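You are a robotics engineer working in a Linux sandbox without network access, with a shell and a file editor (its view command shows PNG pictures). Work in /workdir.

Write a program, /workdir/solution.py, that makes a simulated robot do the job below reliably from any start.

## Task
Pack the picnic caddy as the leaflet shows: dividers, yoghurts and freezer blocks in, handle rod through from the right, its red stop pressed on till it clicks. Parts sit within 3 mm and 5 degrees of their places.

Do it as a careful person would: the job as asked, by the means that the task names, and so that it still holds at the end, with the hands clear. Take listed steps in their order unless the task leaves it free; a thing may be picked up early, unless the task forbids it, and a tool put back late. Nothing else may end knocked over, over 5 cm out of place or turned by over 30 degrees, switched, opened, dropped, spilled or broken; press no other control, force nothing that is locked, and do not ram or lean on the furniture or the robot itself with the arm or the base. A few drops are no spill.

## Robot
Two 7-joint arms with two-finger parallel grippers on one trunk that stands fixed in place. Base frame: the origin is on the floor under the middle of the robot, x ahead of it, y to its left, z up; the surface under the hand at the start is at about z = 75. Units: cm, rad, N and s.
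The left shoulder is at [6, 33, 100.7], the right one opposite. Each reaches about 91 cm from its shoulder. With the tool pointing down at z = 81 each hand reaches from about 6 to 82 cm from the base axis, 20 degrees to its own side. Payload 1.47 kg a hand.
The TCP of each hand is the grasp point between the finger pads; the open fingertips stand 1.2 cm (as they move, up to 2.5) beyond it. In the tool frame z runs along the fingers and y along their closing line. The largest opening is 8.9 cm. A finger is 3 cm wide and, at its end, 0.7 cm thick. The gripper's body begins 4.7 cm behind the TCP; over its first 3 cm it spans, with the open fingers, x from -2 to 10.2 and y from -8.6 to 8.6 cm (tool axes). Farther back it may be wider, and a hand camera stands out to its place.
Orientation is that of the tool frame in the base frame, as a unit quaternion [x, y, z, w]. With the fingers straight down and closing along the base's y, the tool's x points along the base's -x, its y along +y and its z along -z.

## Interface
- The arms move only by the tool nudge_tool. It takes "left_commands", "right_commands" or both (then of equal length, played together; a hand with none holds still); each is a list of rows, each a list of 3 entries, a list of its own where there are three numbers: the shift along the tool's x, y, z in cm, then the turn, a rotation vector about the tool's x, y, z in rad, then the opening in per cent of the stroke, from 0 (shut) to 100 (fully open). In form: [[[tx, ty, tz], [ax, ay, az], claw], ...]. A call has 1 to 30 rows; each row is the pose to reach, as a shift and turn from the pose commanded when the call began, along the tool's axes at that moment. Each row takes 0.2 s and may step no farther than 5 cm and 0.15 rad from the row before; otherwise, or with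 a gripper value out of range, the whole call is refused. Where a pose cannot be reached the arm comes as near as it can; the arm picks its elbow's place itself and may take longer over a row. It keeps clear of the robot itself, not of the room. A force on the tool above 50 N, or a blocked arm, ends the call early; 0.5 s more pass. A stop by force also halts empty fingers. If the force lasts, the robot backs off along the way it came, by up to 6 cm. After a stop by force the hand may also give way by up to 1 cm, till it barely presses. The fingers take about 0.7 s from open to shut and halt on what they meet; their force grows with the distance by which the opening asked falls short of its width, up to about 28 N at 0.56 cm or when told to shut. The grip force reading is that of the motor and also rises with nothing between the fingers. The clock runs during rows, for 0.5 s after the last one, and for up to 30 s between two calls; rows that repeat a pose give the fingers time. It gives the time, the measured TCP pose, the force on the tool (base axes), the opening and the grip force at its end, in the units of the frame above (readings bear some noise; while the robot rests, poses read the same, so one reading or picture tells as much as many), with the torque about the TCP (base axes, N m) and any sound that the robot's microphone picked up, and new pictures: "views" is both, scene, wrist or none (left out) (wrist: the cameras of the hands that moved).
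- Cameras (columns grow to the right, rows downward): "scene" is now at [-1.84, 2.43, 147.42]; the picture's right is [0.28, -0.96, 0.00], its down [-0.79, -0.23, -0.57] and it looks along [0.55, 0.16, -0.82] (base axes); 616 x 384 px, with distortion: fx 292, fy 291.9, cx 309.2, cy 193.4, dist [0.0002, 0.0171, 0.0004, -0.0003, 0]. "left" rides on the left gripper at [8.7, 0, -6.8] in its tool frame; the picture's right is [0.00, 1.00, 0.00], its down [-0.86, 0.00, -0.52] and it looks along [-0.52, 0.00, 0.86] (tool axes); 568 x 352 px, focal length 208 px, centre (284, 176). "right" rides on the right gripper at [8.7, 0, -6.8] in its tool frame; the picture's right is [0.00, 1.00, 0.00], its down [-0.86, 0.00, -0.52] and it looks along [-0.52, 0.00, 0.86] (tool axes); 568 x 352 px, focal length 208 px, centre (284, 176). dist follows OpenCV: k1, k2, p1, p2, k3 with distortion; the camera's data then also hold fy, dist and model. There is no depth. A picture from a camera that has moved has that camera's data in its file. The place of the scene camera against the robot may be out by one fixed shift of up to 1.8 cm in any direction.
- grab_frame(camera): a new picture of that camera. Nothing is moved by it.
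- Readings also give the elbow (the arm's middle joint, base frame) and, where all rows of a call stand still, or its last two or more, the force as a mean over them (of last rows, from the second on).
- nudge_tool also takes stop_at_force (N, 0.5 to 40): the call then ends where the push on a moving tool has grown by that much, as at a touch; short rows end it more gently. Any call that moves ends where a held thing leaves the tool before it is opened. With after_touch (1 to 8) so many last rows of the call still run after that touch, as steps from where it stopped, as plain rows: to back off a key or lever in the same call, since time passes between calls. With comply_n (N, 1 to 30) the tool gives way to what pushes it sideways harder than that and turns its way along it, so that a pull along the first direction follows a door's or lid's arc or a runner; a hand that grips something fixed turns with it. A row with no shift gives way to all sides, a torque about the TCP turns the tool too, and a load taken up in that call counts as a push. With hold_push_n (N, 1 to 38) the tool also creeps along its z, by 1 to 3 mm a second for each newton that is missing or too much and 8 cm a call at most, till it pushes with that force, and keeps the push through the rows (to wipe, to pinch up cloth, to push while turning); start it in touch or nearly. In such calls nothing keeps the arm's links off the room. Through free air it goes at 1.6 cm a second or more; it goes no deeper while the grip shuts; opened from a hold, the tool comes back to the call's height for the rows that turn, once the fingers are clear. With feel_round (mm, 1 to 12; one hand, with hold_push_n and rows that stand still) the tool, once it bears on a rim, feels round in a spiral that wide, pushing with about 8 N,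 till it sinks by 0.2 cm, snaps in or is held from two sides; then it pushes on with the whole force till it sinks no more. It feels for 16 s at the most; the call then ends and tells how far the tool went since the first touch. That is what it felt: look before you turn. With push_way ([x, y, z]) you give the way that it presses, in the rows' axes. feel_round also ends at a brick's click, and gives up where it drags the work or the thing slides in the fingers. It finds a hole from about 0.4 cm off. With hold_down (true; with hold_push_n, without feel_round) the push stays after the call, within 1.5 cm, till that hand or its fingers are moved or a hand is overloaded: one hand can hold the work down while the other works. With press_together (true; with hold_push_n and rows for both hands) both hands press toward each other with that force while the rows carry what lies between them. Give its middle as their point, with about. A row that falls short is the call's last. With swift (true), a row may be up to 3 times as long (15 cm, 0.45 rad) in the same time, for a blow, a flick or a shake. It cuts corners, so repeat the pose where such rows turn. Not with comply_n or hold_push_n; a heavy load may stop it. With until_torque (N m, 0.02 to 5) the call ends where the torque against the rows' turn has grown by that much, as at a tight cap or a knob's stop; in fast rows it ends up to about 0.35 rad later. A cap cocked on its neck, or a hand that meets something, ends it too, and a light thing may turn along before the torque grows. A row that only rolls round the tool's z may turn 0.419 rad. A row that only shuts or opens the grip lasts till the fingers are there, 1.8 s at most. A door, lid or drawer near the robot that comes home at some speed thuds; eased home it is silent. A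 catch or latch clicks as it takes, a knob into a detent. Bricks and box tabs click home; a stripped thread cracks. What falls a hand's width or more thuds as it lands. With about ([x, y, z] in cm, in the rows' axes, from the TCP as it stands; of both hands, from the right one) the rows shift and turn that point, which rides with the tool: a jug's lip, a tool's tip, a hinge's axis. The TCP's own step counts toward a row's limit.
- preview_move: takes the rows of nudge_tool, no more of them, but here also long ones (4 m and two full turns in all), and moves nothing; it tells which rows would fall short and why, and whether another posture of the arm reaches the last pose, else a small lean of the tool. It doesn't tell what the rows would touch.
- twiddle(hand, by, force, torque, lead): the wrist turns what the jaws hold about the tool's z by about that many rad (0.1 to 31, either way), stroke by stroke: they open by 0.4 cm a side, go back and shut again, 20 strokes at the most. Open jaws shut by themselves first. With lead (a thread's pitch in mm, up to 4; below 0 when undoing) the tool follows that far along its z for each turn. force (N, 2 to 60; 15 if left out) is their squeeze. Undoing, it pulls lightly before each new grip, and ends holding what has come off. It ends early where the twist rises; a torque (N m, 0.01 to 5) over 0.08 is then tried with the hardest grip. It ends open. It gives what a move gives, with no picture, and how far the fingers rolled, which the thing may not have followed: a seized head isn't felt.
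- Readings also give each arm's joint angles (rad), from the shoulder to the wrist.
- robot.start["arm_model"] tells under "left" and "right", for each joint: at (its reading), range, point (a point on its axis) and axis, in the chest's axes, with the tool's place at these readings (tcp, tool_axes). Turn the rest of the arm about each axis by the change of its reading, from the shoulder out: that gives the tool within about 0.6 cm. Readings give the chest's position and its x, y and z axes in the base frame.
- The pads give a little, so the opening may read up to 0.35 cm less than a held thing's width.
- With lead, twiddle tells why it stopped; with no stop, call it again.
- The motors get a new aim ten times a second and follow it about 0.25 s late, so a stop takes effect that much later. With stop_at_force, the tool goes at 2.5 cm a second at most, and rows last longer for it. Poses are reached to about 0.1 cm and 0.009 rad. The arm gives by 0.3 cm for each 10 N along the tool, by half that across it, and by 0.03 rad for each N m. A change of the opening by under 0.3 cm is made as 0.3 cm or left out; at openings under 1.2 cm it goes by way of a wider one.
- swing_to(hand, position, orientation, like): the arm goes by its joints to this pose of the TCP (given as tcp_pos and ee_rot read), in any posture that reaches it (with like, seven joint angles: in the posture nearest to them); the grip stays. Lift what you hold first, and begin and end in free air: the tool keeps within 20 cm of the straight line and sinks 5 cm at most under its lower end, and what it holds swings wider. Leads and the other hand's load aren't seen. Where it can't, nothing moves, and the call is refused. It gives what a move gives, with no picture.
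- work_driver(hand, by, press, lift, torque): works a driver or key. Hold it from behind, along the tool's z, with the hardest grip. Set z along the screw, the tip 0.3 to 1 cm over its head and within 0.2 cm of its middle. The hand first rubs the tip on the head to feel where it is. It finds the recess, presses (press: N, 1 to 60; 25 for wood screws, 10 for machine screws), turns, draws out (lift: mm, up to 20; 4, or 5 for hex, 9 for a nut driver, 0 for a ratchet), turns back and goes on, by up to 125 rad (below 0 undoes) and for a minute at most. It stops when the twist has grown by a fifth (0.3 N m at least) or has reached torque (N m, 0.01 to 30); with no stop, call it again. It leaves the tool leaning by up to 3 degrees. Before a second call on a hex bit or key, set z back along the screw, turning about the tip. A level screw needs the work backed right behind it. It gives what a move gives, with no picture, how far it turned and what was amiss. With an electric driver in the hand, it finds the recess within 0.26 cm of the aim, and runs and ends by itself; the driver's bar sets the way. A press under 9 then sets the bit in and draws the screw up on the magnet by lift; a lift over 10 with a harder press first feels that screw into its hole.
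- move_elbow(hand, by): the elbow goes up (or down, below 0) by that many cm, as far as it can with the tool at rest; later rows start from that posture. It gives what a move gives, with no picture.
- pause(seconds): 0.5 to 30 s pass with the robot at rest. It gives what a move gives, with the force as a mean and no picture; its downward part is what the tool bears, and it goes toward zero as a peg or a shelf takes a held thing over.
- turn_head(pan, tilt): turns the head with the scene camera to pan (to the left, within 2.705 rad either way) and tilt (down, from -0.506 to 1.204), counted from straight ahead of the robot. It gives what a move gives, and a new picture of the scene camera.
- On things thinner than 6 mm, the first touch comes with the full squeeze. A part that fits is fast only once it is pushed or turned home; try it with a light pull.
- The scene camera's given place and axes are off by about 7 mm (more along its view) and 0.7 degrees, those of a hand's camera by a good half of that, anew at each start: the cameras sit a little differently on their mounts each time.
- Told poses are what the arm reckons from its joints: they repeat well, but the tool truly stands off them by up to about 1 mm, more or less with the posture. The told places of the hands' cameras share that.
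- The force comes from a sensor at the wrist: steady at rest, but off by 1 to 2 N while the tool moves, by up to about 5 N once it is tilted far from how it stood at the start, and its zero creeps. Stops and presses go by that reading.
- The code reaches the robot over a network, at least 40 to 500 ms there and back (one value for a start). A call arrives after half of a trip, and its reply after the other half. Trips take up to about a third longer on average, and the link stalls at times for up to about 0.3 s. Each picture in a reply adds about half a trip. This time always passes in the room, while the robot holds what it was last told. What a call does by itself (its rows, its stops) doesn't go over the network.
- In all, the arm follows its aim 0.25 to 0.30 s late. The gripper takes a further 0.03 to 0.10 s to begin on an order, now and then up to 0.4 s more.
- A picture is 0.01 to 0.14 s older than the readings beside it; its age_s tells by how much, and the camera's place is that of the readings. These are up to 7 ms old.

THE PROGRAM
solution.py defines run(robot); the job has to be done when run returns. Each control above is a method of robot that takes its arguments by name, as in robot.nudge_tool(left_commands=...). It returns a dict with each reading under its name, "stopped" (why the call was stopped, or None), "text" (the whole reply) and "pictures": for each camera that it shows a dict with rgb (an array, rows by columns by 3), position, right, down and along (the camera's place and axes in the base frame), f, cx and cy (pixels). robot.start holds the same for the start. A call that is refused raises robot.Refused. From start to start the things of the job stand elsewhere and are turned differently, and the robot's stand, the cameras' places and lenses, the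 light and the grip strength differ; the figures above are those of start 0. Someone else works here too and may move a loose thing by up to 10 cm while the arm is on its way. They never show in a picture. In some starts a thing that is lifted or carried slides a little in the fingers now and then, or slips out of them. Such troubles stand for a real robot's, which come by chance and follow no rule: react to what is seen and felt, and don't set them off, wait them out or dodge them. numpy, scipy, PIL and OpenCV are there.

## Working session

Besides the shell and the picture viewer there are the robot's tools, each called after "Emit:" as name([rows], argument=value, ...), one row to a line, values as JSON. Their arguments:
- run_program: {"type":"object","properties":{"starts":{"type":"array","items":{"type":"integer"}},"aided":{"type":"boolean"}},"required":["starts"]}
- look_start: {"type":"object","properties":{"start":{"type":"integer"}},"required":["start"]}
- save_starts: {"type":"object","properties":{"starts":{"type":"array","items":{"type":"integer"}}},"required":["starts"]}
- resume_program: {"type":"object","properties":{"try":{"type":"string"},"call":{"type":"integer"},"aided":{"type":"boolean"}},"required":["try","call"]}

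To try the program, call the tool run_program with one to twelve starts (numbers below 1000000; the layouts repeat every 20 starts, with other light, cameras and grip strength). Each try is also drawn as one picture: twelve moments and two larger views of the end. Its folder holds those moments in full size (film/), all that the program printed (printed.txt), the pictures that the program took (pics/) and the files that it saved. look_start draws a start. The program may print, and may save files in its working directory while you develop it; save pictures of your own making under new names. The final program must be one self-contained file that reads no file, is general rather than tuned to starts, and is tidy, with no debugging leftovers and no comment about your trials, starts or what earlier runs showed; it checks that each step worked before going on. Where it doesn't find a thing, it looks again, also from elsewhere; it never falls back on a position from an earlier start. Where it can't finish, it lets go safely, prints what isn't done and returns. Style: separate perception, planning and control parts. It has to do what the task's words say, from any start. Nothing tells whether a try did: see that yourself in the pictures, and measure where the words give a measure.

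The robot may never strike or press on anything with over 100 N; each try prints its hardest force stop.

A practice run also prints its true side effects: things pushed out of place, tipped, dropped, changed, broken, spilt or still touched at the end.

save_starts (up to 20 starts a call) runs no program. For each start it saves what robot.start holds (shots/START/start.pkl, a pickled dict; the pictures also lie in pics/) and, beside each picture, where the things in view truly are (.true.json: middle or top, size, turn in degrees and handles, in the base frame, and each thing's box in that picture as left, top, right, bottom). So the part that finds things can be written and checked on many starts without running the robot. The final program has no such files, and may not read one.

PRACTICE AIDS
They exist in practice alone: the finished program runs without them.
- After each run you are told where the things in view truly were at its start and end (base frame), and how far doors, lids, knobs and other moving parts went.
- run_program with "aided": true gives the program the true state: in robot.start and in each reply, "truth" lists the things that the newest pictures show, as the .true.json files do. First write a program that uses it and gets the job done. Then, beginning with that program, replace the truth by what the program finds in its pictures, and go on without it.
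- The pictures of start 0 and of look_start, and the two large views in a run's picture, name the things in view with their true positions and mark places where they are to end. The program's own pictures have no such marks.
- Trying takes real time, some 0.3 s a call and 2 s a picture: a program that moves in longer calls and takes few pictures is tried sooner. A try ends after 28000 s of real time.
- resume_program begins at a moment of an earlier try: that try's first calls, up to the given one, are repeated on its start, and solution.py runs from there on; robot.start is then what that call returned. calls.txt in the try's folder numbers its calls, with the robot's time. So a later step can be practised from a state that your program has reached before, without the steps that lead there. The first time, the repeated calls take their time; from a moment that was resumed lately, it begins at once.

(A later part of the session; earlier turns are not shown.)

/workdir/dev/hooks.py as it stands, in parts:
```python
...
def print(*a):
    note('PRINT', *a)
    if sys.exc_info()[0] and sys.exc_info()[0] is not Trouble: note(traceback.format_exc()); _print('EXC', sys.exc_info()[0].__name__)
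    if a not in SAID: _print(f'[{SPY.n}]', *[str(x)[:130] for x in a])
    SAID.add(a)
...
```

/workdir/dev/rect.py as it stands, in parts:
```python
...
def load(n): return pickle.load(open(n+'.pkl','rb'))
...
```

```bash
cd /workdir; grep -E "stop" runs/019_start3/notes.txt | grep -v "orange yoghurt s" | cut -c1-190 | head -14; python - <<'EOF'
import json
print([ (t['name'],t['centre']) for t in json.load(open('/workdir/shots/3/pics/000_scene.true.json'))['things'] if 'stop' in t['name'] or 'tray' in t['name']])
EOF
awk '$1>=530' runs/023_start49/notes.txt | cut -c1-170; awk '$1>=255 && $1<=350' runs/023_start50/log.txt | awk 'NR%4==1' | cut -c1-150
```

```text
25 47 calibrated [] caddy [52.5 18.5] -101 | caddy err[-0.1   0.    0.09] tilt 0 | freeze err[-0.1  -0.07  0.02] tilt 0 | freeze err[-0.04 -0.09  0.02] tilt 0 | grape  err[-0.05 -0.05  0.02]
404 745 STEP press the stop on
410 757   see l | stop s0.97 d0.18/0.0 err[-0.   -0.02 -0.02] tilt 0
413 762   grip left stop asked 0 got 2.28 27.7
418 771   see l+r | caddy s0.99 d0.07/0.0 err[-0.06 -0.09  0.02] tilt 0 | stop@l s0.86 d0.17/0.3 err[-0.05 -0.07  0.04] tilt 90
421 773   see l+r | caddy s0.99 d0.01/0.0 err[-0.06 -0.08  0.02] tilt 0 | stop@l s0.90 d0.08/0.4 err[0.04 0.03 0.03] tilt 90
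428 791   see l+r | caddy s1.00 d0.03/0.1 err[-0.09 -0.07  0.04] tilt 0 | stop@l s0.97 d0.95/0.3 err[ 0.03 -0.9   0.07] tilt 90
429 796   rest stop in caddy [-12.99   0.04  14.  ] [-1. -0. -0.] 0.97
434 808 PRINT press the stop on: the left hand does not meet the end of the handle
442 820   see l | caddy s0.93 d0.08/0.1 err[-0.1  -0.11  0.04] tilt 0 | stop s0.55 d0.00/0.0 err[-1.33 -6.23 12.7 ] tilt 180
442 820 PRINT press the stop on: the stop is not where it was
449 832   see l | caddy s0.92 d0.17/0.6 err[-0.06 -0.15  0.05] tilt 0 | stop s0.00? d0.00/0.0 err[-1.33 -8.53 12.69] tilt 180
449 832 PRINT press the stop on: the stop is not where it was
456 842   see l | caddy s0.92 d0.07/0.1 err[-0.09 -0.13  0.06] tilt 0 | stop s0.00? d0.00/0.0 err[-1.68 -8.72 12.7 ] tilt 180
[('red end stop', [40.8, 41.9, 76.3]), ('right caddy tray', [43.9, -13.6, 75.6])]
532 1100   see l+r | caddy s1.00 d0.01/0.0 err[0.02 0.04 0.08] tilt 0 | stop@l s0.93 d0.02/0.0 err[0.04 0.11 0.07] tilt 90
533 1106   feel left 6 True short [-0.04  1.05  0.07] [ 0.3  0.4 -0.4]
533 1106   rest stop in caddy [-13.11   0.05  14.04] [-1. -0.  0.] 0.93
538 1118   feel left 2.5 True short [-0.07  0.61  0.04] [ 0.8  0.6 -0.2]
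539 1119   both 0.15 [ 0.7  3.  -0.1] [-0.4 -2.9  0.7] [52.57 35.15 90.13] [55.13  4.51 90.06] False
540 1120   both 0.15 [ 0.3  5.8 -0.1] [-2.  -6.7  1.8] [52.58 35.16 90.12] [55.2   4.54 90.1 ] False
541 1121   both 0.15 [ 0.1  7.1 -0.2] [-1.4 -7.4  1.6] [52.58 35.15 90.12] [55.2   4.54 90.1 ] False
542 1122   both 0.15 [ 0.5 10.4 -0.2] [ -3.7 -11.4   2.8] [52.58 35.14 90.12] [55.21  4.55 90.1 ] False
543 1124   both 0.15 [ 0.2 11.8 -0.1] [ -3.9 -12.7   3.1] [52.57 35.14 90.13] [55.23  4.56 90.1 ] False
544 1125   both 0.15 [-0.8 14.4  0.2] [ -3.9 -14.    3.2] [52.57 35.13 90.13] [55.24  4.56 90.1 ] False
545 1126   both 0.15 [-1.3 15.8  0.3] [ -4.  -16.4   3.7] [52.58 35.12 90.13] [55.26  4.57 90.08] False
546 1128   both 0.15 [-0.4 17.6  0. ] [ -4.1 -18.2   4. ] [52.58 35.12 90.13] [55.28  4.57 90.09] False
547 1129    ! nudge_tool heard: snap | heard: snap
547 1129    ! nudge_tool stops so far: 1, the hardest at 50 N | heard: snap
547 1129    ! nudge_tool stopped in row 3 (left hand): the force on the tool passed its limit at 50 N (the readings are from after the stop); the commanded pose is now th
547 1129   both 0.15 [0.6 2.  0.3] [-0.5 -0.6  0.3] [52.6  35.15 90.16] [55.31  4.65 90.1 ] True
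548 1131    ! nudge_tool stops so far: 1, the hardest at 50 N | heard: None
548 1131   both -1.2 [ 0.8 -0.3 -0.3] [-0.6 -0.1  0.3] [52.53 36.29 90.12] [55.46  3.35 90.15] True
549 1136    ! nudge_tool stops so far: 1, the hardest at 50 N | heard: None
550 1140    ! nudge_tool stops so far: 1, the hardest at 50 N | heard: None
551 1143    ! nudge_tool stops so far: 1, the hardest at 50 N | heard: None
551 1143 PRINT The caddy is packed.
257 nudge_tool 391.4 {} ('L', 2, [51.18, 14.96, 85.05], [21.21, 27.71, 125.68], 0.367, 0.48, [-0.2, 0.5, -0.3]) 
264 nudge_tool 400.7 {} ('L', 5, [51.21, 15.06, 91.82], [19.2, 28.5, 127.0], 0.391, 0.48, [-0.3, 0.3, -0.5]) 
274 nudge_tool 411.1 {} ('L', 2, [51.11, 15.06, 85.24], [21.49, 27.81, 125.61], 0.365, 0.48, [-0.2, 0.7, 0.2]) 
282 nudge_tool 418.2 {} ('L', 2, [50.8, 15.16, 85.33], [21.92, 27.71, 125.3], 0.356, 0.48, [-0.3, 0.7, -0.3]) 
290 nudge_tool 424.9 {} ('L', 2, [50.84, 15.15, 85.53], [22.8, 27.6, 124.6], 0.346, 0.48, [0.2, 0.5, -0.2]) 
300 nudge_tool 432.7 {'stop_at_force': 3} ('L', 12, [51.56, 15.12, 85.65], [25.1, 27.39, 122.81], 0.323, 0.48, [-0.5, 0.8, 0.8]) STOP
310 nudge_tool 440.0 {} ('L', 2, [51.59, 15.23, 85.82], [25.4, 27.39, 122.5], 0.316, 0.48, [-0.3, 0.5, -0.4]) 
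318 nudge_tool 447.0 {} ('L', 2, [51.09, 15.25, 85.99], [25.61, 27.4, 122.4], 0.314, 0.48, [0.0, 0.7, 0.6]) 
324 nudge_tool 458.3 {} ('L', 8, [51.21, 15.31, 86.02], [26.12, 27.29, 121.91], 0.321, 0.48, [-0.2, 1.0, -0.5]) 
334 nudge_tool 468.2 {'stop_at_force': 3} ('L', 12, [50.35, 15.14, 84.18], [30.78, 26.92, 116.01], 0.309, 0.48, [-0.4, 0.8, 0.5]) STOP
344 nudge_tool 475.6 {} ('L', 3, [52.27, 15.05, 85.15], [34.99, 26.99, 103.3], 0.428, 0.48, [0.8, -0.6, 11.5]) 
348 nudge_tool 479.9 {} ('L', 6, [51.28, 15.4, 92.75], [34.9, 27.61, 105.39], 0.579, 0.48, [-0.3, 0.5, -0.4]) 
```

```bash
cd /workdir && wc -l src/* && ls runs | tail -12 && cat dev/build.py
```

```text
   205 src/a_geom.py
   153 src/b_kit.py
   344 src/c_fit.py
   230 src/d_find.py
   214 src/d_table.py
   194 src/e_plan.py
   301 src/e_ways.py
   109 src/f_arms.py
   185 src/g_pilot.py
   410 src/h_job.py
  2345 total
020_start30
020_start31
020_start32
021_start13
021_start5
022_start35
022_start42
022_start44
022_start47
023_start48
023_start49
023_start50
import sys,glob
parts=[open(f).read() for f in sorted(glob.glob('/workdir/src/*.py'))]
parts+=[open('/workdir/dev/'+f).read() for f in sys.argv[1:]]
s=''.join(parts); compile(s,'solution.py','exec'); open('/workdir/solution.py','w').write(s); print(len(s.splitlines()),'lines')
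```

```bash
cd /workdir && cat src/f_arms.py src/g_pilot.py
```

```text
# ======================================================================================
# Control: the arms
# ======================================================================================

class Arms:
    """Moves the hands to poses in the base frame and keeps the latest readings."""

    def __init__(self, robot):
        self.robot, self.state = robot, robot.start
        self.asked = self.openings
        self.clicked = False

    @property
    def tools(self):
        return {hand: pose(self.state[f'{hand}_tcp_pos'], Rotation.from_quat(self.state[f'{hand}_ee_rot']).as_matrix())
                for hand in HANDS}

    @property
    def openings(self):
        return {hand: float(self.state[f'{hand}_opening']) for hand in HANDS}

    @property
    def elbows(self):
        return {hand: np.array(self.state[f'{hand}_elbow'], float) for hand in HANDS}

    def note(self, reply):
        self.state = reply
        self.clicked |= any(word in str(reply.get('heard')) for word in ('snap', 'click'))
        return reply['stopped']

    def rows(self, hand, steps):
        claw = float(np.clip(100 * self.asked[hand] / FULL_OPENING, 0, 100))
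        return {f'{hand}_commands': [[step[:3, 3].tolist(), rotvec(step).tolist(), claw] for step in steps]}

    def send(self, hand, steps, **options):
        """One call, with poses relative to the commanded one; tells why it was stopped, if so."""
        return self.note(self.robot.nudge_tool(**self.rows(hand, steps), **options))

    def advance_both(self, way):
        """Shift both hands by this much along their own x axes, away from their cameras."""
        steps = [shift(x=-part) for part in np.linspace(0, way, 4 + int(abs(way) / 0.3))[1:]]
        return self.note(self.robot.nudge_tool(**self.rows('left', steps), **self.rows('right', steps)))

    def follow(self, hand, poses, **options):
        origin = self.tools[hand]
        poses = line(origin, poses[0], 4.5)[:-1] + poses
        while poses:
            count = 1
            while count < min(30, len(poses)) and gap(origin, poses[count])[1] < 165:
                count += 1
            stopped = self.send(hand, [inverse(origin) @ frame for frame in poses[:count]], **options)
            if stopped:
                return stopped
            origin, poses = poses[count - 1], poses[count:]
        return None

    def go(self, hand, goal, step=2.0):
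        """Move in a straight line through free air."""
        self.arrive(hand, goal, self.follow(hand, line(self.tools[hand], goal, step) + [goal]))

    def arrive(self, hand, goal, stopped):
        distance, angle = gap(self.tools[hand], goal)
        if stopped or distance > 1.0 or angle > 4:
            raise Trouble(f'the {hand} hand fell short by {distance:.1f} cm ({stopped or "out of reach"})')

    def feel(self, hand, goal, force, step=0.15):
        """Move in a straight line till the push has grown by the force; tells whether it did."""
        held = self.holds(hand)
        stopped = self.follow(hand, line(self.tools[hand], goal, step), stop_at_force=force)
        if held and not self.holds(hand) or stopped and 'force' not in stopped:
            raise Trouble(f'the {hand} hand was stopped ({stopped})')
        return bool(stopped)

    def holds(self, hand):
        return self.openings[hand] - self.asked[hand] > 0.12

    def grip(self, hand, opening):
        """Ask for an opening; gives the one that the fingers came to."""
        self.asked[hand] = opening
        self.send(hand, [np.eye(4)] * 2)
        return self.openings[hand]

    def force(self, hand):
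        return np.array(self.state[f'{hand}_wrist_force'], float)

    def turning(self, hand, goal):
        """Roughly the change of yaw toward a pose that keeps the last joint within its range."""
        return SIDES[hand] * (posture(hand, goal)[2] - np.degrees(self.state[f'{hand}_joint angles'][6]))

    def limbs(self, hand):
        return limbs(hand, self.tools[hand], self.openings[hand], self.elbows[hand])

    def raise_elbow(self, hand):
        """Turning the hand swings the elbow out; bring it back on top, away from the room."""
        wanted, elbow = posture(hand, self.tools[hand])[1], self.elbows[hand]
        if np.linalg.norm(elbow - wanted) > 10 and elbow[2] < wanted[2] - 1:
            self.note(self.robot.move_elbow(hand=hand, by=float(wanted[2] - elbow[2] + 1)))

    def travel(self, hand, poses):
        """Follow a long path through free air, minding the elbow on the way."""
        goal = poses[-1]
        while poses:
            start = self.tools[hand]
            count = next((i for i, frame in enumerate(poses[:-6]) if gap(start, frame)[1] > 95), len(poses))
            self.arrive(hand, goal if count == len(poses) else poses[count - 1], self.follow(hand, poses[:count]))
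            self.raise_elbow(hand)
            poses = poses[count:]


# ======================================================================================
# Control: moving over the table, looking and handling
# ======================================================================================

class Pilot(Arms):
    """Moves the hands and what they hold over the table, and keeps the table's state up to date."""

    def __init__(self, robot, table):
        super().__init__(robot)
        self.table = table

    def view(self, camera, pictures):
        return View(camera, pictures[camera], self.table.mounts[camera], self.tools, self.openings, self.elbows)

    def look(self, *cameras):
        return [self.view(camera, self.robot.grab_frame(camera=camera)['pictures']) for camera in cameras]

    def glance(self, pan):
        """Turn the head, and look down at the table."""
        self.note(self.robot.turn_head(pan=pan, tilt=0.96))
        return self.look('scene')

    def extent(self, hand):
        return extent(hand, self.tools, self.openings[hand], self.table.bodies)

    def above(self, hand, goal):
        """The lowest pose over a goal that is clear of everything."""
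        return moved(goal, max(0.0, Skyline(self.table).lack(apply(goal, self.extent(hand)))) * Z)

    def rise(self, hand):
        goal = self.above(hand, self.tools[hand])
        if gap(goal, self.tools[hand])[0] > 0.3:
            self.go(hand, goal)

    def nearness(self, hand, tool):
        """The cost of a pose for how little room it leaves the other arm."""
        return max(0.0, 5 - gap_between(limbs(hand, tool, self.openings[hand]), self.limbs(OTHER[hand]))) / 3

    def crowded(self, hand, poses):
        """Whether a path would bring the arm too near the other one."""
        gaps = [gap_between(limbs(hand, frame, self.openings[hand]), self.limbs(OTHER[hand]))
                for frame in [self.tools[hand], *poses]]
        return min(gaps) < min(0.5, gaps[0] - 0.3)

    def route(self, hand, goal):
        """The straightest path to a pose that keeps clear of the other arm, if there is any."""
        start, skyline = self.tools[hand], Skyline(self.table)
        away = unit(((start + goal) / 2 - self.tools[OTHER[hand]])[:3, 3] * [1, 1, 0])
        bulges = (0, 5, 10) if self.table.held_by(OTHER[hand]) else (0,)
        paths = (flight(start, goal, self.turning(hand, goal), self.extent(hand), skyline, bulge * away) for bulge in bulges)
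        return next((poses for poses in paths if not self.crowded(hand, poses)), None)

    def fly(self, hand, goal, make_way=True):
        """Go to a pose over the top of everything; the other hand makes way if it is free."""
        poses = self.route(hand, goal)
        for aside in (0, 9, 18):
            if not poses and make_way and not self.table.held_by(OTHER[hand]):
                self.park(OTHER[hand], aside, False)
                poses = self.route(hand, goal)
        if not poses:
            raise Trouble('the arms are in each other\'s way')
        self.travel(hand, poses)
        self.check_hold(hand)

    def park(self, hand, aside=0, make_way=True):
        """Bring a hand up and out to its own side, or by so much farther."""
        spot = parking_spot(self.table, hand, aside)
        if ((spot - self.tools[hand][:3, 3]) * [-(aside > 0), SIDES[hand], 1]).max() > 3:
            self.fly(hand, pointing(spot, bearing(hand, spot) + SIDES[hand] * 120), make_way)

    def watch(self, hand, eye, target):
        """Bring a hand's camera to an eye point and aim it at a target, both in the caddy's frame."""
        options = [(cost + effort(hand, tool, 0) + self.nearness(hand, tool), tool)
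                   for cost, tool in outlooks(*apply(self.table.caddy.pose, [eye, target]))]
        tool = cheapest(options, lambda tool: 0 if self.route(hand, tool) else 0.5)[1]
        if gap(self.tools[hand], tool)[0] > 1.5:
            self.fly(hand, tool)

    def circle(self, hand, first, last, variation=0):
        """Four views in four directions, from over a line of spots; variations look from higher up and askew."""
        stations = list(zip((50, 140, 230, 310), (12, 0, 12, 0), np.linspace(first, last, 4)))
        views = []
        for roll, pitch, (x, y, _) in stations[::1 if self.state[f'{hand}_joint angles'][6] < 0 else -1]:
            spot = (max(x, 42), y, TABLE_TOP + 24 + 6 * (variation % 2))
            yaw = bearing(hand, spot) + SIDES[hand] * (roll + 15 * (variation % 3) * np.sign(180 - roll))
            self.fly(hand, self.above(hand, within_reach(hand, pointing(spot, yaw, pitch))))
            views += self.look(hand)
        return views

    def check_hold(self, hand):
        part = self.table.held_by(hand)
        if part and not self.holds(hand):
            raise Trouble(f'the {part.kind} slipped out of the {hand} hand')

    def squeeze(self, hand, kind, expected):
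        """Grip a part, a yoghurt no harder than it needs; tells whether it is there with about that width."""
        for opening in (expected - np.array([0.33, 0.63, 0.93]) if 'yoghurt' in kind else [0]):
            if self.grip(hand, opening) - opening > 0.17:
                return -0.6 < self.openings[hand] - expected < 0.4
        return False

    def close_on(self, way, out):
        """With the hand open before a part: go round it, from the given side, and grip it.

        Where the fingertips have to go low, they feel for the floor first.
        """
        hand, part, grip, opening = way
        goal, expected = part.at(self.tools) @ grip, width(part.kind, grip)
        self.go(hand, moved(goal, (overreach(way, self.tools, out) + 0.7) * out))
        growth = fingertip(expected) - fingertip(opening)
        low = apply(goal, fingertip(expected) * Z)[2] < floor_under(goal, self.table.trays) + 0.25
        if self.feel(hand, moved(goal, -(growth + 0.5) * low * out), *((4, 0.1) if low else (7, 0.4))):
            if (self.tools[hand] - goal)[:3, 3] @ out > 0.35:
                raise Trouble(f'the fingers met something on their way to the {part.kind}')
            self.go(hand, moved(self.tools[hand], (growth + 0.08) * out))
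        if not self.squeeze(hand, part.kind, expected):
            self.grip(hand, opening)
            raise Trouble(f'the {part.kind} is not between the fingers')
        frame = inverse(self.tools[hand]) @ part.at(self.tools)
        part.pose, part.carrier = moved(frame, -(frame @ grip)[1, 3] * Y), hand

    def pick(self, way, lift=2.5):
        hand, part, grip, opening = way
        out = upward(part.at() @ grip)
        self.rise(hand)
        self.grip(hand, opening)
        self.fly(hand, moved(part.at() @ grip, (overreach(way, self.tools, out) + 1.8) * out))
        self.table.track(self.look(hand), *filter(None, [part.carrier, part]))
        part.origin = part.at()
        self.close_on(way, out)
        self.go(hand, moved(self.tools[hand], lift * Z), 0.8)
        self.check_hold(hand)

    def take_over(self, part, hand, grip, distance=1.3):
        """Take a part that the other hand holds, after a look from a distance; that hand lets go and draws back."""
        giver, way = part.carrier, Way(hand, part, grip, width(part.kind, grip) + 1.9)
        goal = part.at(self.tools) @ grip
        self.grip(hand, way.opening)
        self.fly(hand, goal @ shift(z=-overreach(way, self.tools, -goal[:3, 2]) - distance))
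        self.table.track(self.look(*HANDS), part)
        self.close_on(way, -goal[:3, 2])
        self.grip(giver, self.openings[giver] + 1.9)
        self.go(giver, self.tools[giver] @ shift(z=-4 if part.kind == 'rod' else -6))

    def let_go(self, part, opening=None, away=None):
        hand, grip = part.carrier, inverse(part.pose)
        way = Way(hand, part, grip, opening or release_opening(part.kind, grip))
        self.table.rest(part, part.at(self.tools))
        self.grip(hand, way.opening)
        self.go(hand, moved(self.tools[hand], (overreach(way, self.tools, Z) + 1.8) * Z if away is None else away), 1.0)

    def holding(self, part, place):
        """The tool pose that has a held part at a pose in the caddy's frame."""
        return self.table.caddy.pose @ place @ inverse(part.pose)

    def located(self, part):
        return inverse(self.table.caddy.pose) @ part.at(self.tools)

    def align(self, part, place, across, tolerance, tries):
        """Bring a held part to a pose in the caddy's frame by eye, minding two of the caddy's axes."""
        corners = box(*zip(part.shape.low, part.shape.high))
        for _ in range(tries):
            self.table.track(self.look(*HANDS), self.table.caddy, part)
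            error = np.abs(apply(self.located(part), corners) - apply(place, corners))
            if error[:, across].max() < tolerance and error.max() < 0.3:
                return
            self.go(part.carrier, self.holding(part, place), 1.0)

    def set_down(self, part, frame):
        """Lower a held part onto whatever bears it at a pose in the base frame."""
        hand, goal = part.carrier, frame @ inverse(part.pose)
        self.go(hand, moved(goal, (self.tools[hand][2, 3] - goal[2, 3]) * Z), 1.0)
        early = self.tools[hand][2, 3] > goal[2, 3] + 1.3 and self.feel(hand, moved(goal, 1.0 * Z), 5, 0.5)
        if not early:
            self.feel(hand, moved(goal, -1.0 * Z), 4, 0.12)
        if self.tools[hand][2, 3] - goal[2, 3] > 2.0:
            raise Trouble(f'the {part.kind} met something on its way down')
        part.pose = inverse(self.tools[hand]) @ frame

    def put_down(self, part, frame):
        self.fly(part.carrier, self.above(part.carrier, frame @ inverse(part.pose)))
        self.set_down(part, frame)
        self.let_go(part)
```

```bash
cd /workdir && cat src/h_job.py
```

```text
# ======================================================================================
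# The job
# ======================================================================================

ATTEMPTS = 6
LEVEL, ACROSS_THE_ROD = [0, 1], [1, 2]
GOOD_FIT = 0.65


class Job:
    """The leaflet's steps. Each can be taken up again from whatever state the table is in."""

    def __init__(self, robot):
        self.table = Table()
        self.pilot = Pilot(robot, self.table)
        self.vain_looks = 0

    def steps(self):
        """Each step's name, its action, and whether it can be made up for when the packing is checked."""
        return ([('find the kit', self.survey, False), ('turn the label to the front', self.square_caddy, False)]
                + [(f'put in the {kind}', partial(self.put_divider, kind, place), False) for kind, place in DIVIDERS]
                + [(f'put in the {kind}', partial(self.put_item, kind, place), True) for kind, place in ITEMS]
                + [('put in all yoghurts and freezer blocks', self.inspect, False),
                   ('thread the rod', self.put_rod, False), ('press the stop on', self.put_stop, False)])

    def do(self):
        """Take the steps in order; gives the names of those that aren't done."""
        steps = self.steps()
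        while steps and (self.attempt(*steps[0][:2]) or steps[0][2]):
            steps.pop(0)
        self.finish()
        askew = [kind for kind, place in ITEMS if self.table.seated(kind, place, 4) and not self.table.seated(kind, place, 1)]
        return [name for name, _, _ in steps] + [f'centre the {kind}' for kind in askew]

    def attempt(self, name, step):
        for count in range(ATTEMPTS):
            try:
                if count:
                    self.recover()
                step()
                return True
            except Exception as trouble:
                print(f'{name}: {trouble}')
        return False

    def survey(self):
        pilot, table = self.pilot, self.table
        views = pilot.look('scene', *HANDS)
        for view in views:
            balance_white(view)
        for pan in (0.6, -0.6, 0.1) if self.vain_looks else ():
            views += pilot.glance(pan)
        self.vain_looks += 1
        table.sketch(views)
        views = []
        for hand, tray, shares in (('right', 1, (0.0, 0.3)), ('left', 0, (0.15, 0.65))):
            spot = table.trays[tray].pose[:3, 3]
            spots = [spot + share * (table.caddy.pose[:3, 3] - spot) for share in shares]
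            views += pilot.circle(hand, *spots, self.vain_looks - 1)
            pilot.park(hand)
        table.calibrate(views, *pilot.look('scene'))
        self.vain_looks = 0

    def recover(self):
        """After trouble: see what the hands still hold, raise them, and find whatever has moved."""
        pilot, table = self.pilot, self.table
        if not table.known:
            return
        for hand in HANDS:
            part = table.held_by(hand)
            if part is table.caddy:
                self.drop_off(hand)
            elif part and not pilot.holds(hand):
                table.forget(part, pilot.tools)
                pilot.grip(hand, release_opening(part.kind, inverse(part.pose)))
        for hand in HANDS:
            part = table.held_by(hand)
            if not self.threaded(part):
                pilot.rise(hand)
                if part and part.doubts > 1:
                    self.put_back(hand)
                    table.forget(part, None)
        table.review(pilot.look('scene', *HANDS))
        self.search()

    def threaded(self, part):
        """Whether a part is the rod, and sticks in the right gable."""
        if not part or part.kind != 'rod':
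            return False
        hole = apply(inverse(self.pilot.located(part)), (GABLE_INSIDE + 0.3, 0, HOLE_HEIGHT))
        return np.hypot(*hole[:2]) < 0.8 and ROD_TIP - 0.3 < hole[2] < ROD_END

    def search(self):
        """Look for missing parts: first where they were last seen, then all over the table."""
        pilot, table = self.pilot, self.table
        free = [hand for hand in HANDS if not table.held_by(hand)]
        for spot in table.clues + [body.pose[:3, 3] for body in (table.caddy, *table.trays)]:
            if table.missing() and self.vain_looks < 3:
                hand = min(free, key=lambda hand: np.linalg.norm(spot - SHOULDERS[hand]))
                views = pilot.circle(hand, spot, spot, self.vain_looks)
                table.review(views)
                table.add_missing(views)
                table.add_missing(views, fallen=True)
        table.clues = []
        self.vain_looks = self.vain_looks + 1 if table.missing() else 0

    def square_caddy(self):
        pilot, table, caddy = self.pilot, self.table, self.table.caddy
        if stands_square(table):
            return
        goal = square_place(table)
        cost, way, poses = plan_turn(table, goal, 2.8)
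        if cost > 2 * TOO_HARD:
            raise Trouble('no hand can turn the caddy')
        pilot.park(OTHER[way.hand])
        pilot.pick(way, 2.8)
        pilot.travel(way.hand, thinned([pilot.tools[way.hand]] + [frame @ way.grip for frame in poses], 2.0))
        pilot.set_down(caddy, goal)
        table.rest(caddy, goal)
        pilot.grip(way.hand, way.opening)
        pilot.rise(way.hand)
        views = pilot.look(way.hand, 'scene')
        table.track(views, caddy)
        table.read_label(views)
        if not stands_square(table):
            raise Trouble('the caddy does not face the front')

    def spare(self, kind):
        if not self.table.spare(kind):
            self.search()
        if not self.table.spare(kind):
            raise Trouble(f'no {kind} was found')
        return self.table.spare(kind)

    def in_hand(self, kind):
        """The part of a kind that is held already, if any; anything else is put back."""
        for hand in HANDS:
            part = self.table.held_by(hand)
            if part and part.kind != kind:
                self.put_back(hand)
        return next(filter(holder, self.table.of_kind(kind)), None)

    def take(self, cost, way, what, lift=2.5):
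        if cost > 2 * TOO_HARD:
            raise Trouble(f'there is no way to take the {what}')
        if 'divider' not in what and what != 'stop':
            self.pilot.park(OTHER[way.hand])
        self.pilot.pick(way, lift)
        return way.part

    def fetch(self, kind, place):
        """Get a part by its top into a hand that reaches its place; gives the part, and its pose in that place."""
        table, part = self.table, self.in_hand(kind)
        if not part:
            cost, way = plan_fetch(table, self.spare(kind), place)
            if cost > TOO_HARD and 'divider' not in kind and way and stands(way.part.at()):
                self.set_aside(self.take(*plan_lift(table, [way.part], any_grips(kind)), kind))
                cost, way = plan_fetch(table, [way.part], place)
            part = self.take(cost, way, kind)
        if part.pose[2, 2] > -0.6:
            self.hand_over(part, place)
        return part, plan_delivery(table, part.carrier, part, place, inverse(part.pose))[1]

    def hand_over(self, part, place):
        """Pass a part that is held by its side to the other hand, which takes it by its top."""
        pilot, giver = self.pilot, part.carrier
        cost, frame, grip = plan_handover(self.table, part, place)
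        if cost > TOO_HARD:
            self.set_aside(part)
            self.table.forget(part, None)
            raise Trouble(f'the {part.kind} has to be taken anew')
        pilot.park(OTHER[giver])
        pilot.fly(giver, pilot.above(giver, frame @ inverse(part.pose)))
        pilot.take_over(part, OTHER[giver], grip, 3.5)
        pilot.park(giver)

    def set_aside(self, part):
        cost, frame = plan_setting_aside(self.table, part)
        self.pilot.put_down(part, frame if cost < 2 * TOO_HARD else part.origin)

    def put_divider(self, kind, place):
        pilot, table = self.pilot, self.table
        if table.seated(kind, place, 1):
            return
        part, place = self.fetch(kind, place)
        hand, hover = part.carrier, shift(z=WALL_TOP - FLOOR_TOP + 0.35) @ place
        pilot.fly(hand, pilot.above(hand, pilot.holding(part, place @ turn(Z, 18 * (kind == 'long divider')))))
        x = place[0, 3] + 2.0 * SIDES[hand] * (kind == 'long divider')
        pilot.watch(OTHER[hand], (x + 19 * SIDES[hand], -19, 25), (x, 0, 6))
        table.track(pilot.look(*HANDS), table.caddy, part)
        # The long divider only just fits between the gables: it goes down askew and is turned square below.
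        near = shift(z=0.9) @ hover @ turn(Z, 18 * (kind == 'long divider'))
        if pilot.feel(hand, pilot.holding(part, near), 6, 0.5):
            raise Trouble('it met something over the caddy')
        if kind == 'long divider':
            pilot.align(part, near, LEVEL, 0.15, 1)
            pilot.feel(hand, pilot.holding(part, hover), 6, 0.5)
        if not any(self.slide_in(part, hover @ change, place) for change in probing(kind)[:15]):
            raise Trouble('it does not go into its grooves')
        part.pose = inverse(pilot.tools[hand]) @ table.caddy.pose @ place
        pilot.let_go(part)
        table.track(pilot.look(*HANDS), table.caddy, part)

    def slide_in(self, part, aim, place):
        """Lower a divider from a pose over its grooves; if it meets something, raise it again and tell so."""
        pilot, hand = self.pilot, part.carrier
        pilot.align(part, aim, LEVEL, 0.05, 3)
        top, floor = pilot.tools[hand], pilot.holding(part, place)[2, 3]
        bottom = moved(top, (floor - 0.4 - top[2, 3]) * Z)
        if not pilot.feel(hand, moved(top, -0.95 * Z), 3, 0.08):
            pilot.feel(hand, bottom, 5, 0.17)
        if 0.3 < pilot.tools[hand][2, 3] - floor < 2.0:
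            pilot.feel(hand, bottom, 12, 0.12)
        if pilot.tools[hand][2, 3] - floor < 0.3:
            return True
        pilot.go(hand, top, 0.5)
        return False

    def put_item(self, kind, place):
        pilot, table = self.pilot, self.table
        if not table.seated(kind, place, 4):
            part, place = self.fetch(kind, place)
            hand, before = part.carrier, part.pose
            pilot.fly(hand, pilot.above(hand, pilot.holding(part, place)))
            if table.confirm(pilot.look(hand), table.caddy, part) or slide(part, before) > 0.3:
                pilot.watch(OTHER[hand], place[:3, 3] + (19 * SIDES[hand], -19, 22), place[:3, 3] + 11 * Z)
                table.track(pilot.look(*HANDS), table.caddy, part)
            # Unless it has clearly slid, it was seen better before it was gripped.
            if slide(part, before) < 0.35:
                part.pose = before
            else:
                pilot.go(hand, pilot.above(hand, pilot.holding(part, place)))
            self.stand_in(part, place)
        while self.correct(kind, place):
            pass
        if not table.seated(kind, place, 4):
            raise Trouble('it does not stand in its compartment')

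    def correct(self, kind, place):
        """Lift an item that is a little off its place and set it down again, a few times at most; tells if so."""
        table, part = self.table, self.table.seated(kind, place, 4)
        if not part or part.corrections > 2 or table.seated(kind, place, GOOD_FIT):
            return False
        part.corrections += 1
        place = min((place @ turn(Z, yaw) for yaw in spins(kind)), key=lambda option: gap(option, part.pose)[1])
        cost, way = plan_pick(table, [part], [table.caddy.pose @ place])
        if cost < TOO_HARD:
            self.stand_in(self.take(cost, way, kind, 0.6), place)
        return cost < TOO_HARD

    def stand_in(self, part, place):
        pilot, hand = self.pilot, part.carrier
        pilot.set_down(part, self.table.caddy.pose @ place)
        pilot.let_go(part)
        self.table.track(pilot.look(hand), self.table.caddy, part)

    def inspect(self):
        """Look at the packed caddy from all sides, and put right whatever is off its place."""
        pilot, table = self.pilot, self.table
        middle = table.caddy.pose[:3, 3]
        hand = min(HANDS, key=lambda hand: np.linalg.norm(middle - SHOULDERS[hand]))
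        for limit in (GOOD_FIT, GOOD_FIT, 1):
            pilot.park(OTHER[hand])
            table.review(pilot.circle(hand, middle, middle))
            if all(table.seated(kind, place, limit) for kind, place in ITEMS):
                return
            for kind, place in ITEMS:
                self.put_item(kind, place)

    def put_rod(self):
        """The right hand starts the rod; the left takes it on between the gables and brings it home."""
        pilot, table, caddy = self.pilot, self.table, self.table.caddy
        if table.seated('rod', ROD_HOME, 1.3):
            return
        rod = self.in_hand('rod') or (table.of_kind('rod') or self.spare('rod'))[0]
        if self.threaded(rod) and not holder(rod):
            choices = {'left': rod_grips('left', (ROD_TIP + 4.5, -6.5)), 'right': rod_grips('right', (5.5, 8, 10.3))}
            self.take(*plan_lift(table, [rod], choices), 'rod', 0)
        if not self.threaded(rod):
            self.fetch_rod(rod)
            pilot.fly('right', pilot.holding(rod, rod_place(CADDY_HALF_LENGTH + 3)))
            pilot.watch('left', (11, -18, 28), (15, 0, 13))
            self.thread(rod, CADDY_HALF_LENGTH, CADDY_HALF_LENGTH - 3)
        if rod.carrier == 'right':
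            pilot.align(rod, rod_place(self.tip(rod)), ACROSS_THE_ROD, 0.15, 1)
            onward = rod_place(CADDY_HALF_LENGTH + 2.7 + ROD_TIP - inverse(rod.pose)[2, 3])
            grip = rod_grip('left', ROD_TIP + 4.5)
            pilot.fly('left', pilot.above('left', caddy.pose @ shift(-4, 0, 4) @ onward @ grip))
            pilot.feel('right', pilot.holding(rod, onward), 9, 0.5)
            pilot.take_over(rod, 'left', grip)
        pilot.watch('right', (12, -21, 24), (-5, 0, 12))
        self.thread(rod, -GABLE_INSIDE, ROD_HOME[0, 3] + ROD_TIP - 0.5)
        pilot.let_go(rod, WIDTHS['rod'] + 1.5)
        table.track(pilot.look(*HANDS), caddy, rod)
        if not table.seated('rod', ROD_HOME, 1.3):
            raise Trouble('it is not all the way in')

    def fetch_rod(self, rod):
        """Get the rod into the right hand, by way of the left one if need be."""
        pilot, table = self.pilot, self.table
        if not holder(rod):
            choices = {'right': rod_grips('right', (5.5, 7.5, 3.5, 10)), 'left': rod_grips('left', (-4.5, -6.5, -2, 0))}
            choices['left'] = [(cost + 0.3, grip) for cost, grip in choices['left']]
            self.take(*plan_lift(table, [rod], choices), 'rod')
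        if rod.carrier == 'left':
            meeting = pose(meeting_point(table), table.caddy.pose @ turn(Y, 90))
            pilot.fly('left', pilot.above('left', meeting @ inverse(rod.pose)))
            pilot.take_over(rod, 'right', rod_grip('right', ROD_NECK - 1.8))

    def tip(self, rod):
        return apply(self.pilot.located(rod), ROD_TIP * Z)[0]

    def thread(self, rod, face, end):
        """Bring the rod's tip through the hole in a gable's face, toward an end; both are given by their x."""
        pilot, hand = self.pilot, rod.carrier
        for _ in range(4):
            pilot.align(rod, rod_place(face + 0.6), ACROSS_THE_ROD, 0.1, 4)
            pilot.feel(hand, pilot.holding(rod, rod_place(end)), 5, 0.17)
            if self.tip(rod) < end + 0.9:
                return
            pilot.go(hand, pilot.holding(rod, rod_place(face + 0.6)), 0.5)
        raise Trouble('its tip does not go through the hole')

    def put_stop(self):
        """The left hand sets the stop on the rod's tip and presses it on; the right backs the rod."""
        pilot, table = self.pilot, self.table
        stop = table.seated('stop', STOP_HOME, 4) or self.fetch_stop()
        if holder(stop):
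            pilot.fly('left', pilot.holding(stop, stop_place(4)))
            pilot.watch('right', (-3, -20, 23), (-14, 0, 13))
            pilot.align(stop, stop_place(2.5), ACROSS_THE_ROD, 0.1, 3)
        self.bear_on('right', table.of_kind('rod')[0].pose[0, 3] + ROD_END)
        if holder(stop):
            self.start_stop(stop)
        self.bear_on('left', stop.shape.high[2] - stop.pose[0, 3])
        self.press()

    def fetch_stop(self):
        stop = self.in_hand('stop')
        if not stop:
            stop = self.take(*plan_lift(self.table, self.spare('stop'), {'left': stop_grips()}), 'stop')
            stop.pose = spun(stop.pose, -Z)
        return stop

    def start_stop(self, stop):
        """Slide the stop over the rod's tip, up to its catch, and leave it there."""
        pilot = self.pilot
        for _ in range(4):
            pilot.align(stop, stop_place(1.6), ACROSS_THE_ROD, 0.06, 3)
            met = pilot.feel('left', pilot.holding(stop, stop_place(-1.2)), 6, 0.12)
            if met and pilot.located(stop)[0, 3] > STOP_HOME[0, 3] - 0.45:
                pilot.let_go(stop, WIDTHS['stop'] + 1.5, -4 * self.table.caddy.pose[:3, 0] + 2 * Z)
                stop.pose = STOP_HOME
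                return
            pilot.go('left', pilot.holding(stop, stop_place(1.6)), 0.5)
        raise Trouble('it does not go onto the rod')

    def bear_on(self, hand, distance):
        """Set the side of the shut fingers against the end of the handle that is this far from the middle."""
        pilot, side = self.pilot, -SIDES[hand]
        touch = self.table.caddy.pose @ pointing((side * (distance + PAD_HALF_WIDTH), 0, HOLE_HEIGHT + 1.0), 90 + 90 * side)
        pilot.grip(hand, 0)
        pilot.fly(hand, touch @ shift(1.5))
        if not pilot.feel(hand, touch @ shift(-0.8), 2.5, 0.1):
            raise Trouble(f'the {hand} hand does not meet the end of the handle')

    def press(self):
        """Press stop and rod together between the hands till the stop clicks."""
        pilot, way = self.pilot, 0.0
        pilot.clicked = False
        while not pilot.clicked and way < 3.5 and max(np.linalg.norm(pilot.force(hand)) for hand in HANDS) < 41:
            if pilot.advance_both(0.15):
                way = 0.0
                break
            way += 0.15
        pilot.advance_both(-way - 1.2)
        if not pilot.clicked:
            raise Trouble('it did not click')

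    def finish(self):
        """Put down whatever is still held, and take the hands away."""
        for action, hand in product((self.put_back, self.drop_off, self.withdraw), HANDS):
            try:
                action(hand)
            except Exception as trouble:
                print(f'clearing up: {trouble}')

    def put_back(self, hand):
        pilot, part = self.pilot, self.table.held_by(hand)
        if part and pilot.holds(hand) and not self.threaded(part):
            pilot.put_down(part, part.origin)

    def drop_off(self, hand):
        """Lower what could not be put back till something bears it, and let go."""
        pilot, part = self.pilot, self.table.held_by(hand)
        if part:
            if pilot.holds(hand):
                pilot.feel(hand, moved(pilot.tools[hand], (TABLE_TOP - pilot.tools[hand][2, 3]) * Z), 4, 0.3)
            pilot.let_go(part)

    def withdraw(self, hand):
        if self.table.trays and not self.table.held_by(hand):
            self.pilot.park(hand)


def run(robot):
    undone = Job(robot).do()
    print('Not done: ' + '; '.join(undone) if undone else 'The caddy is packed.')
```

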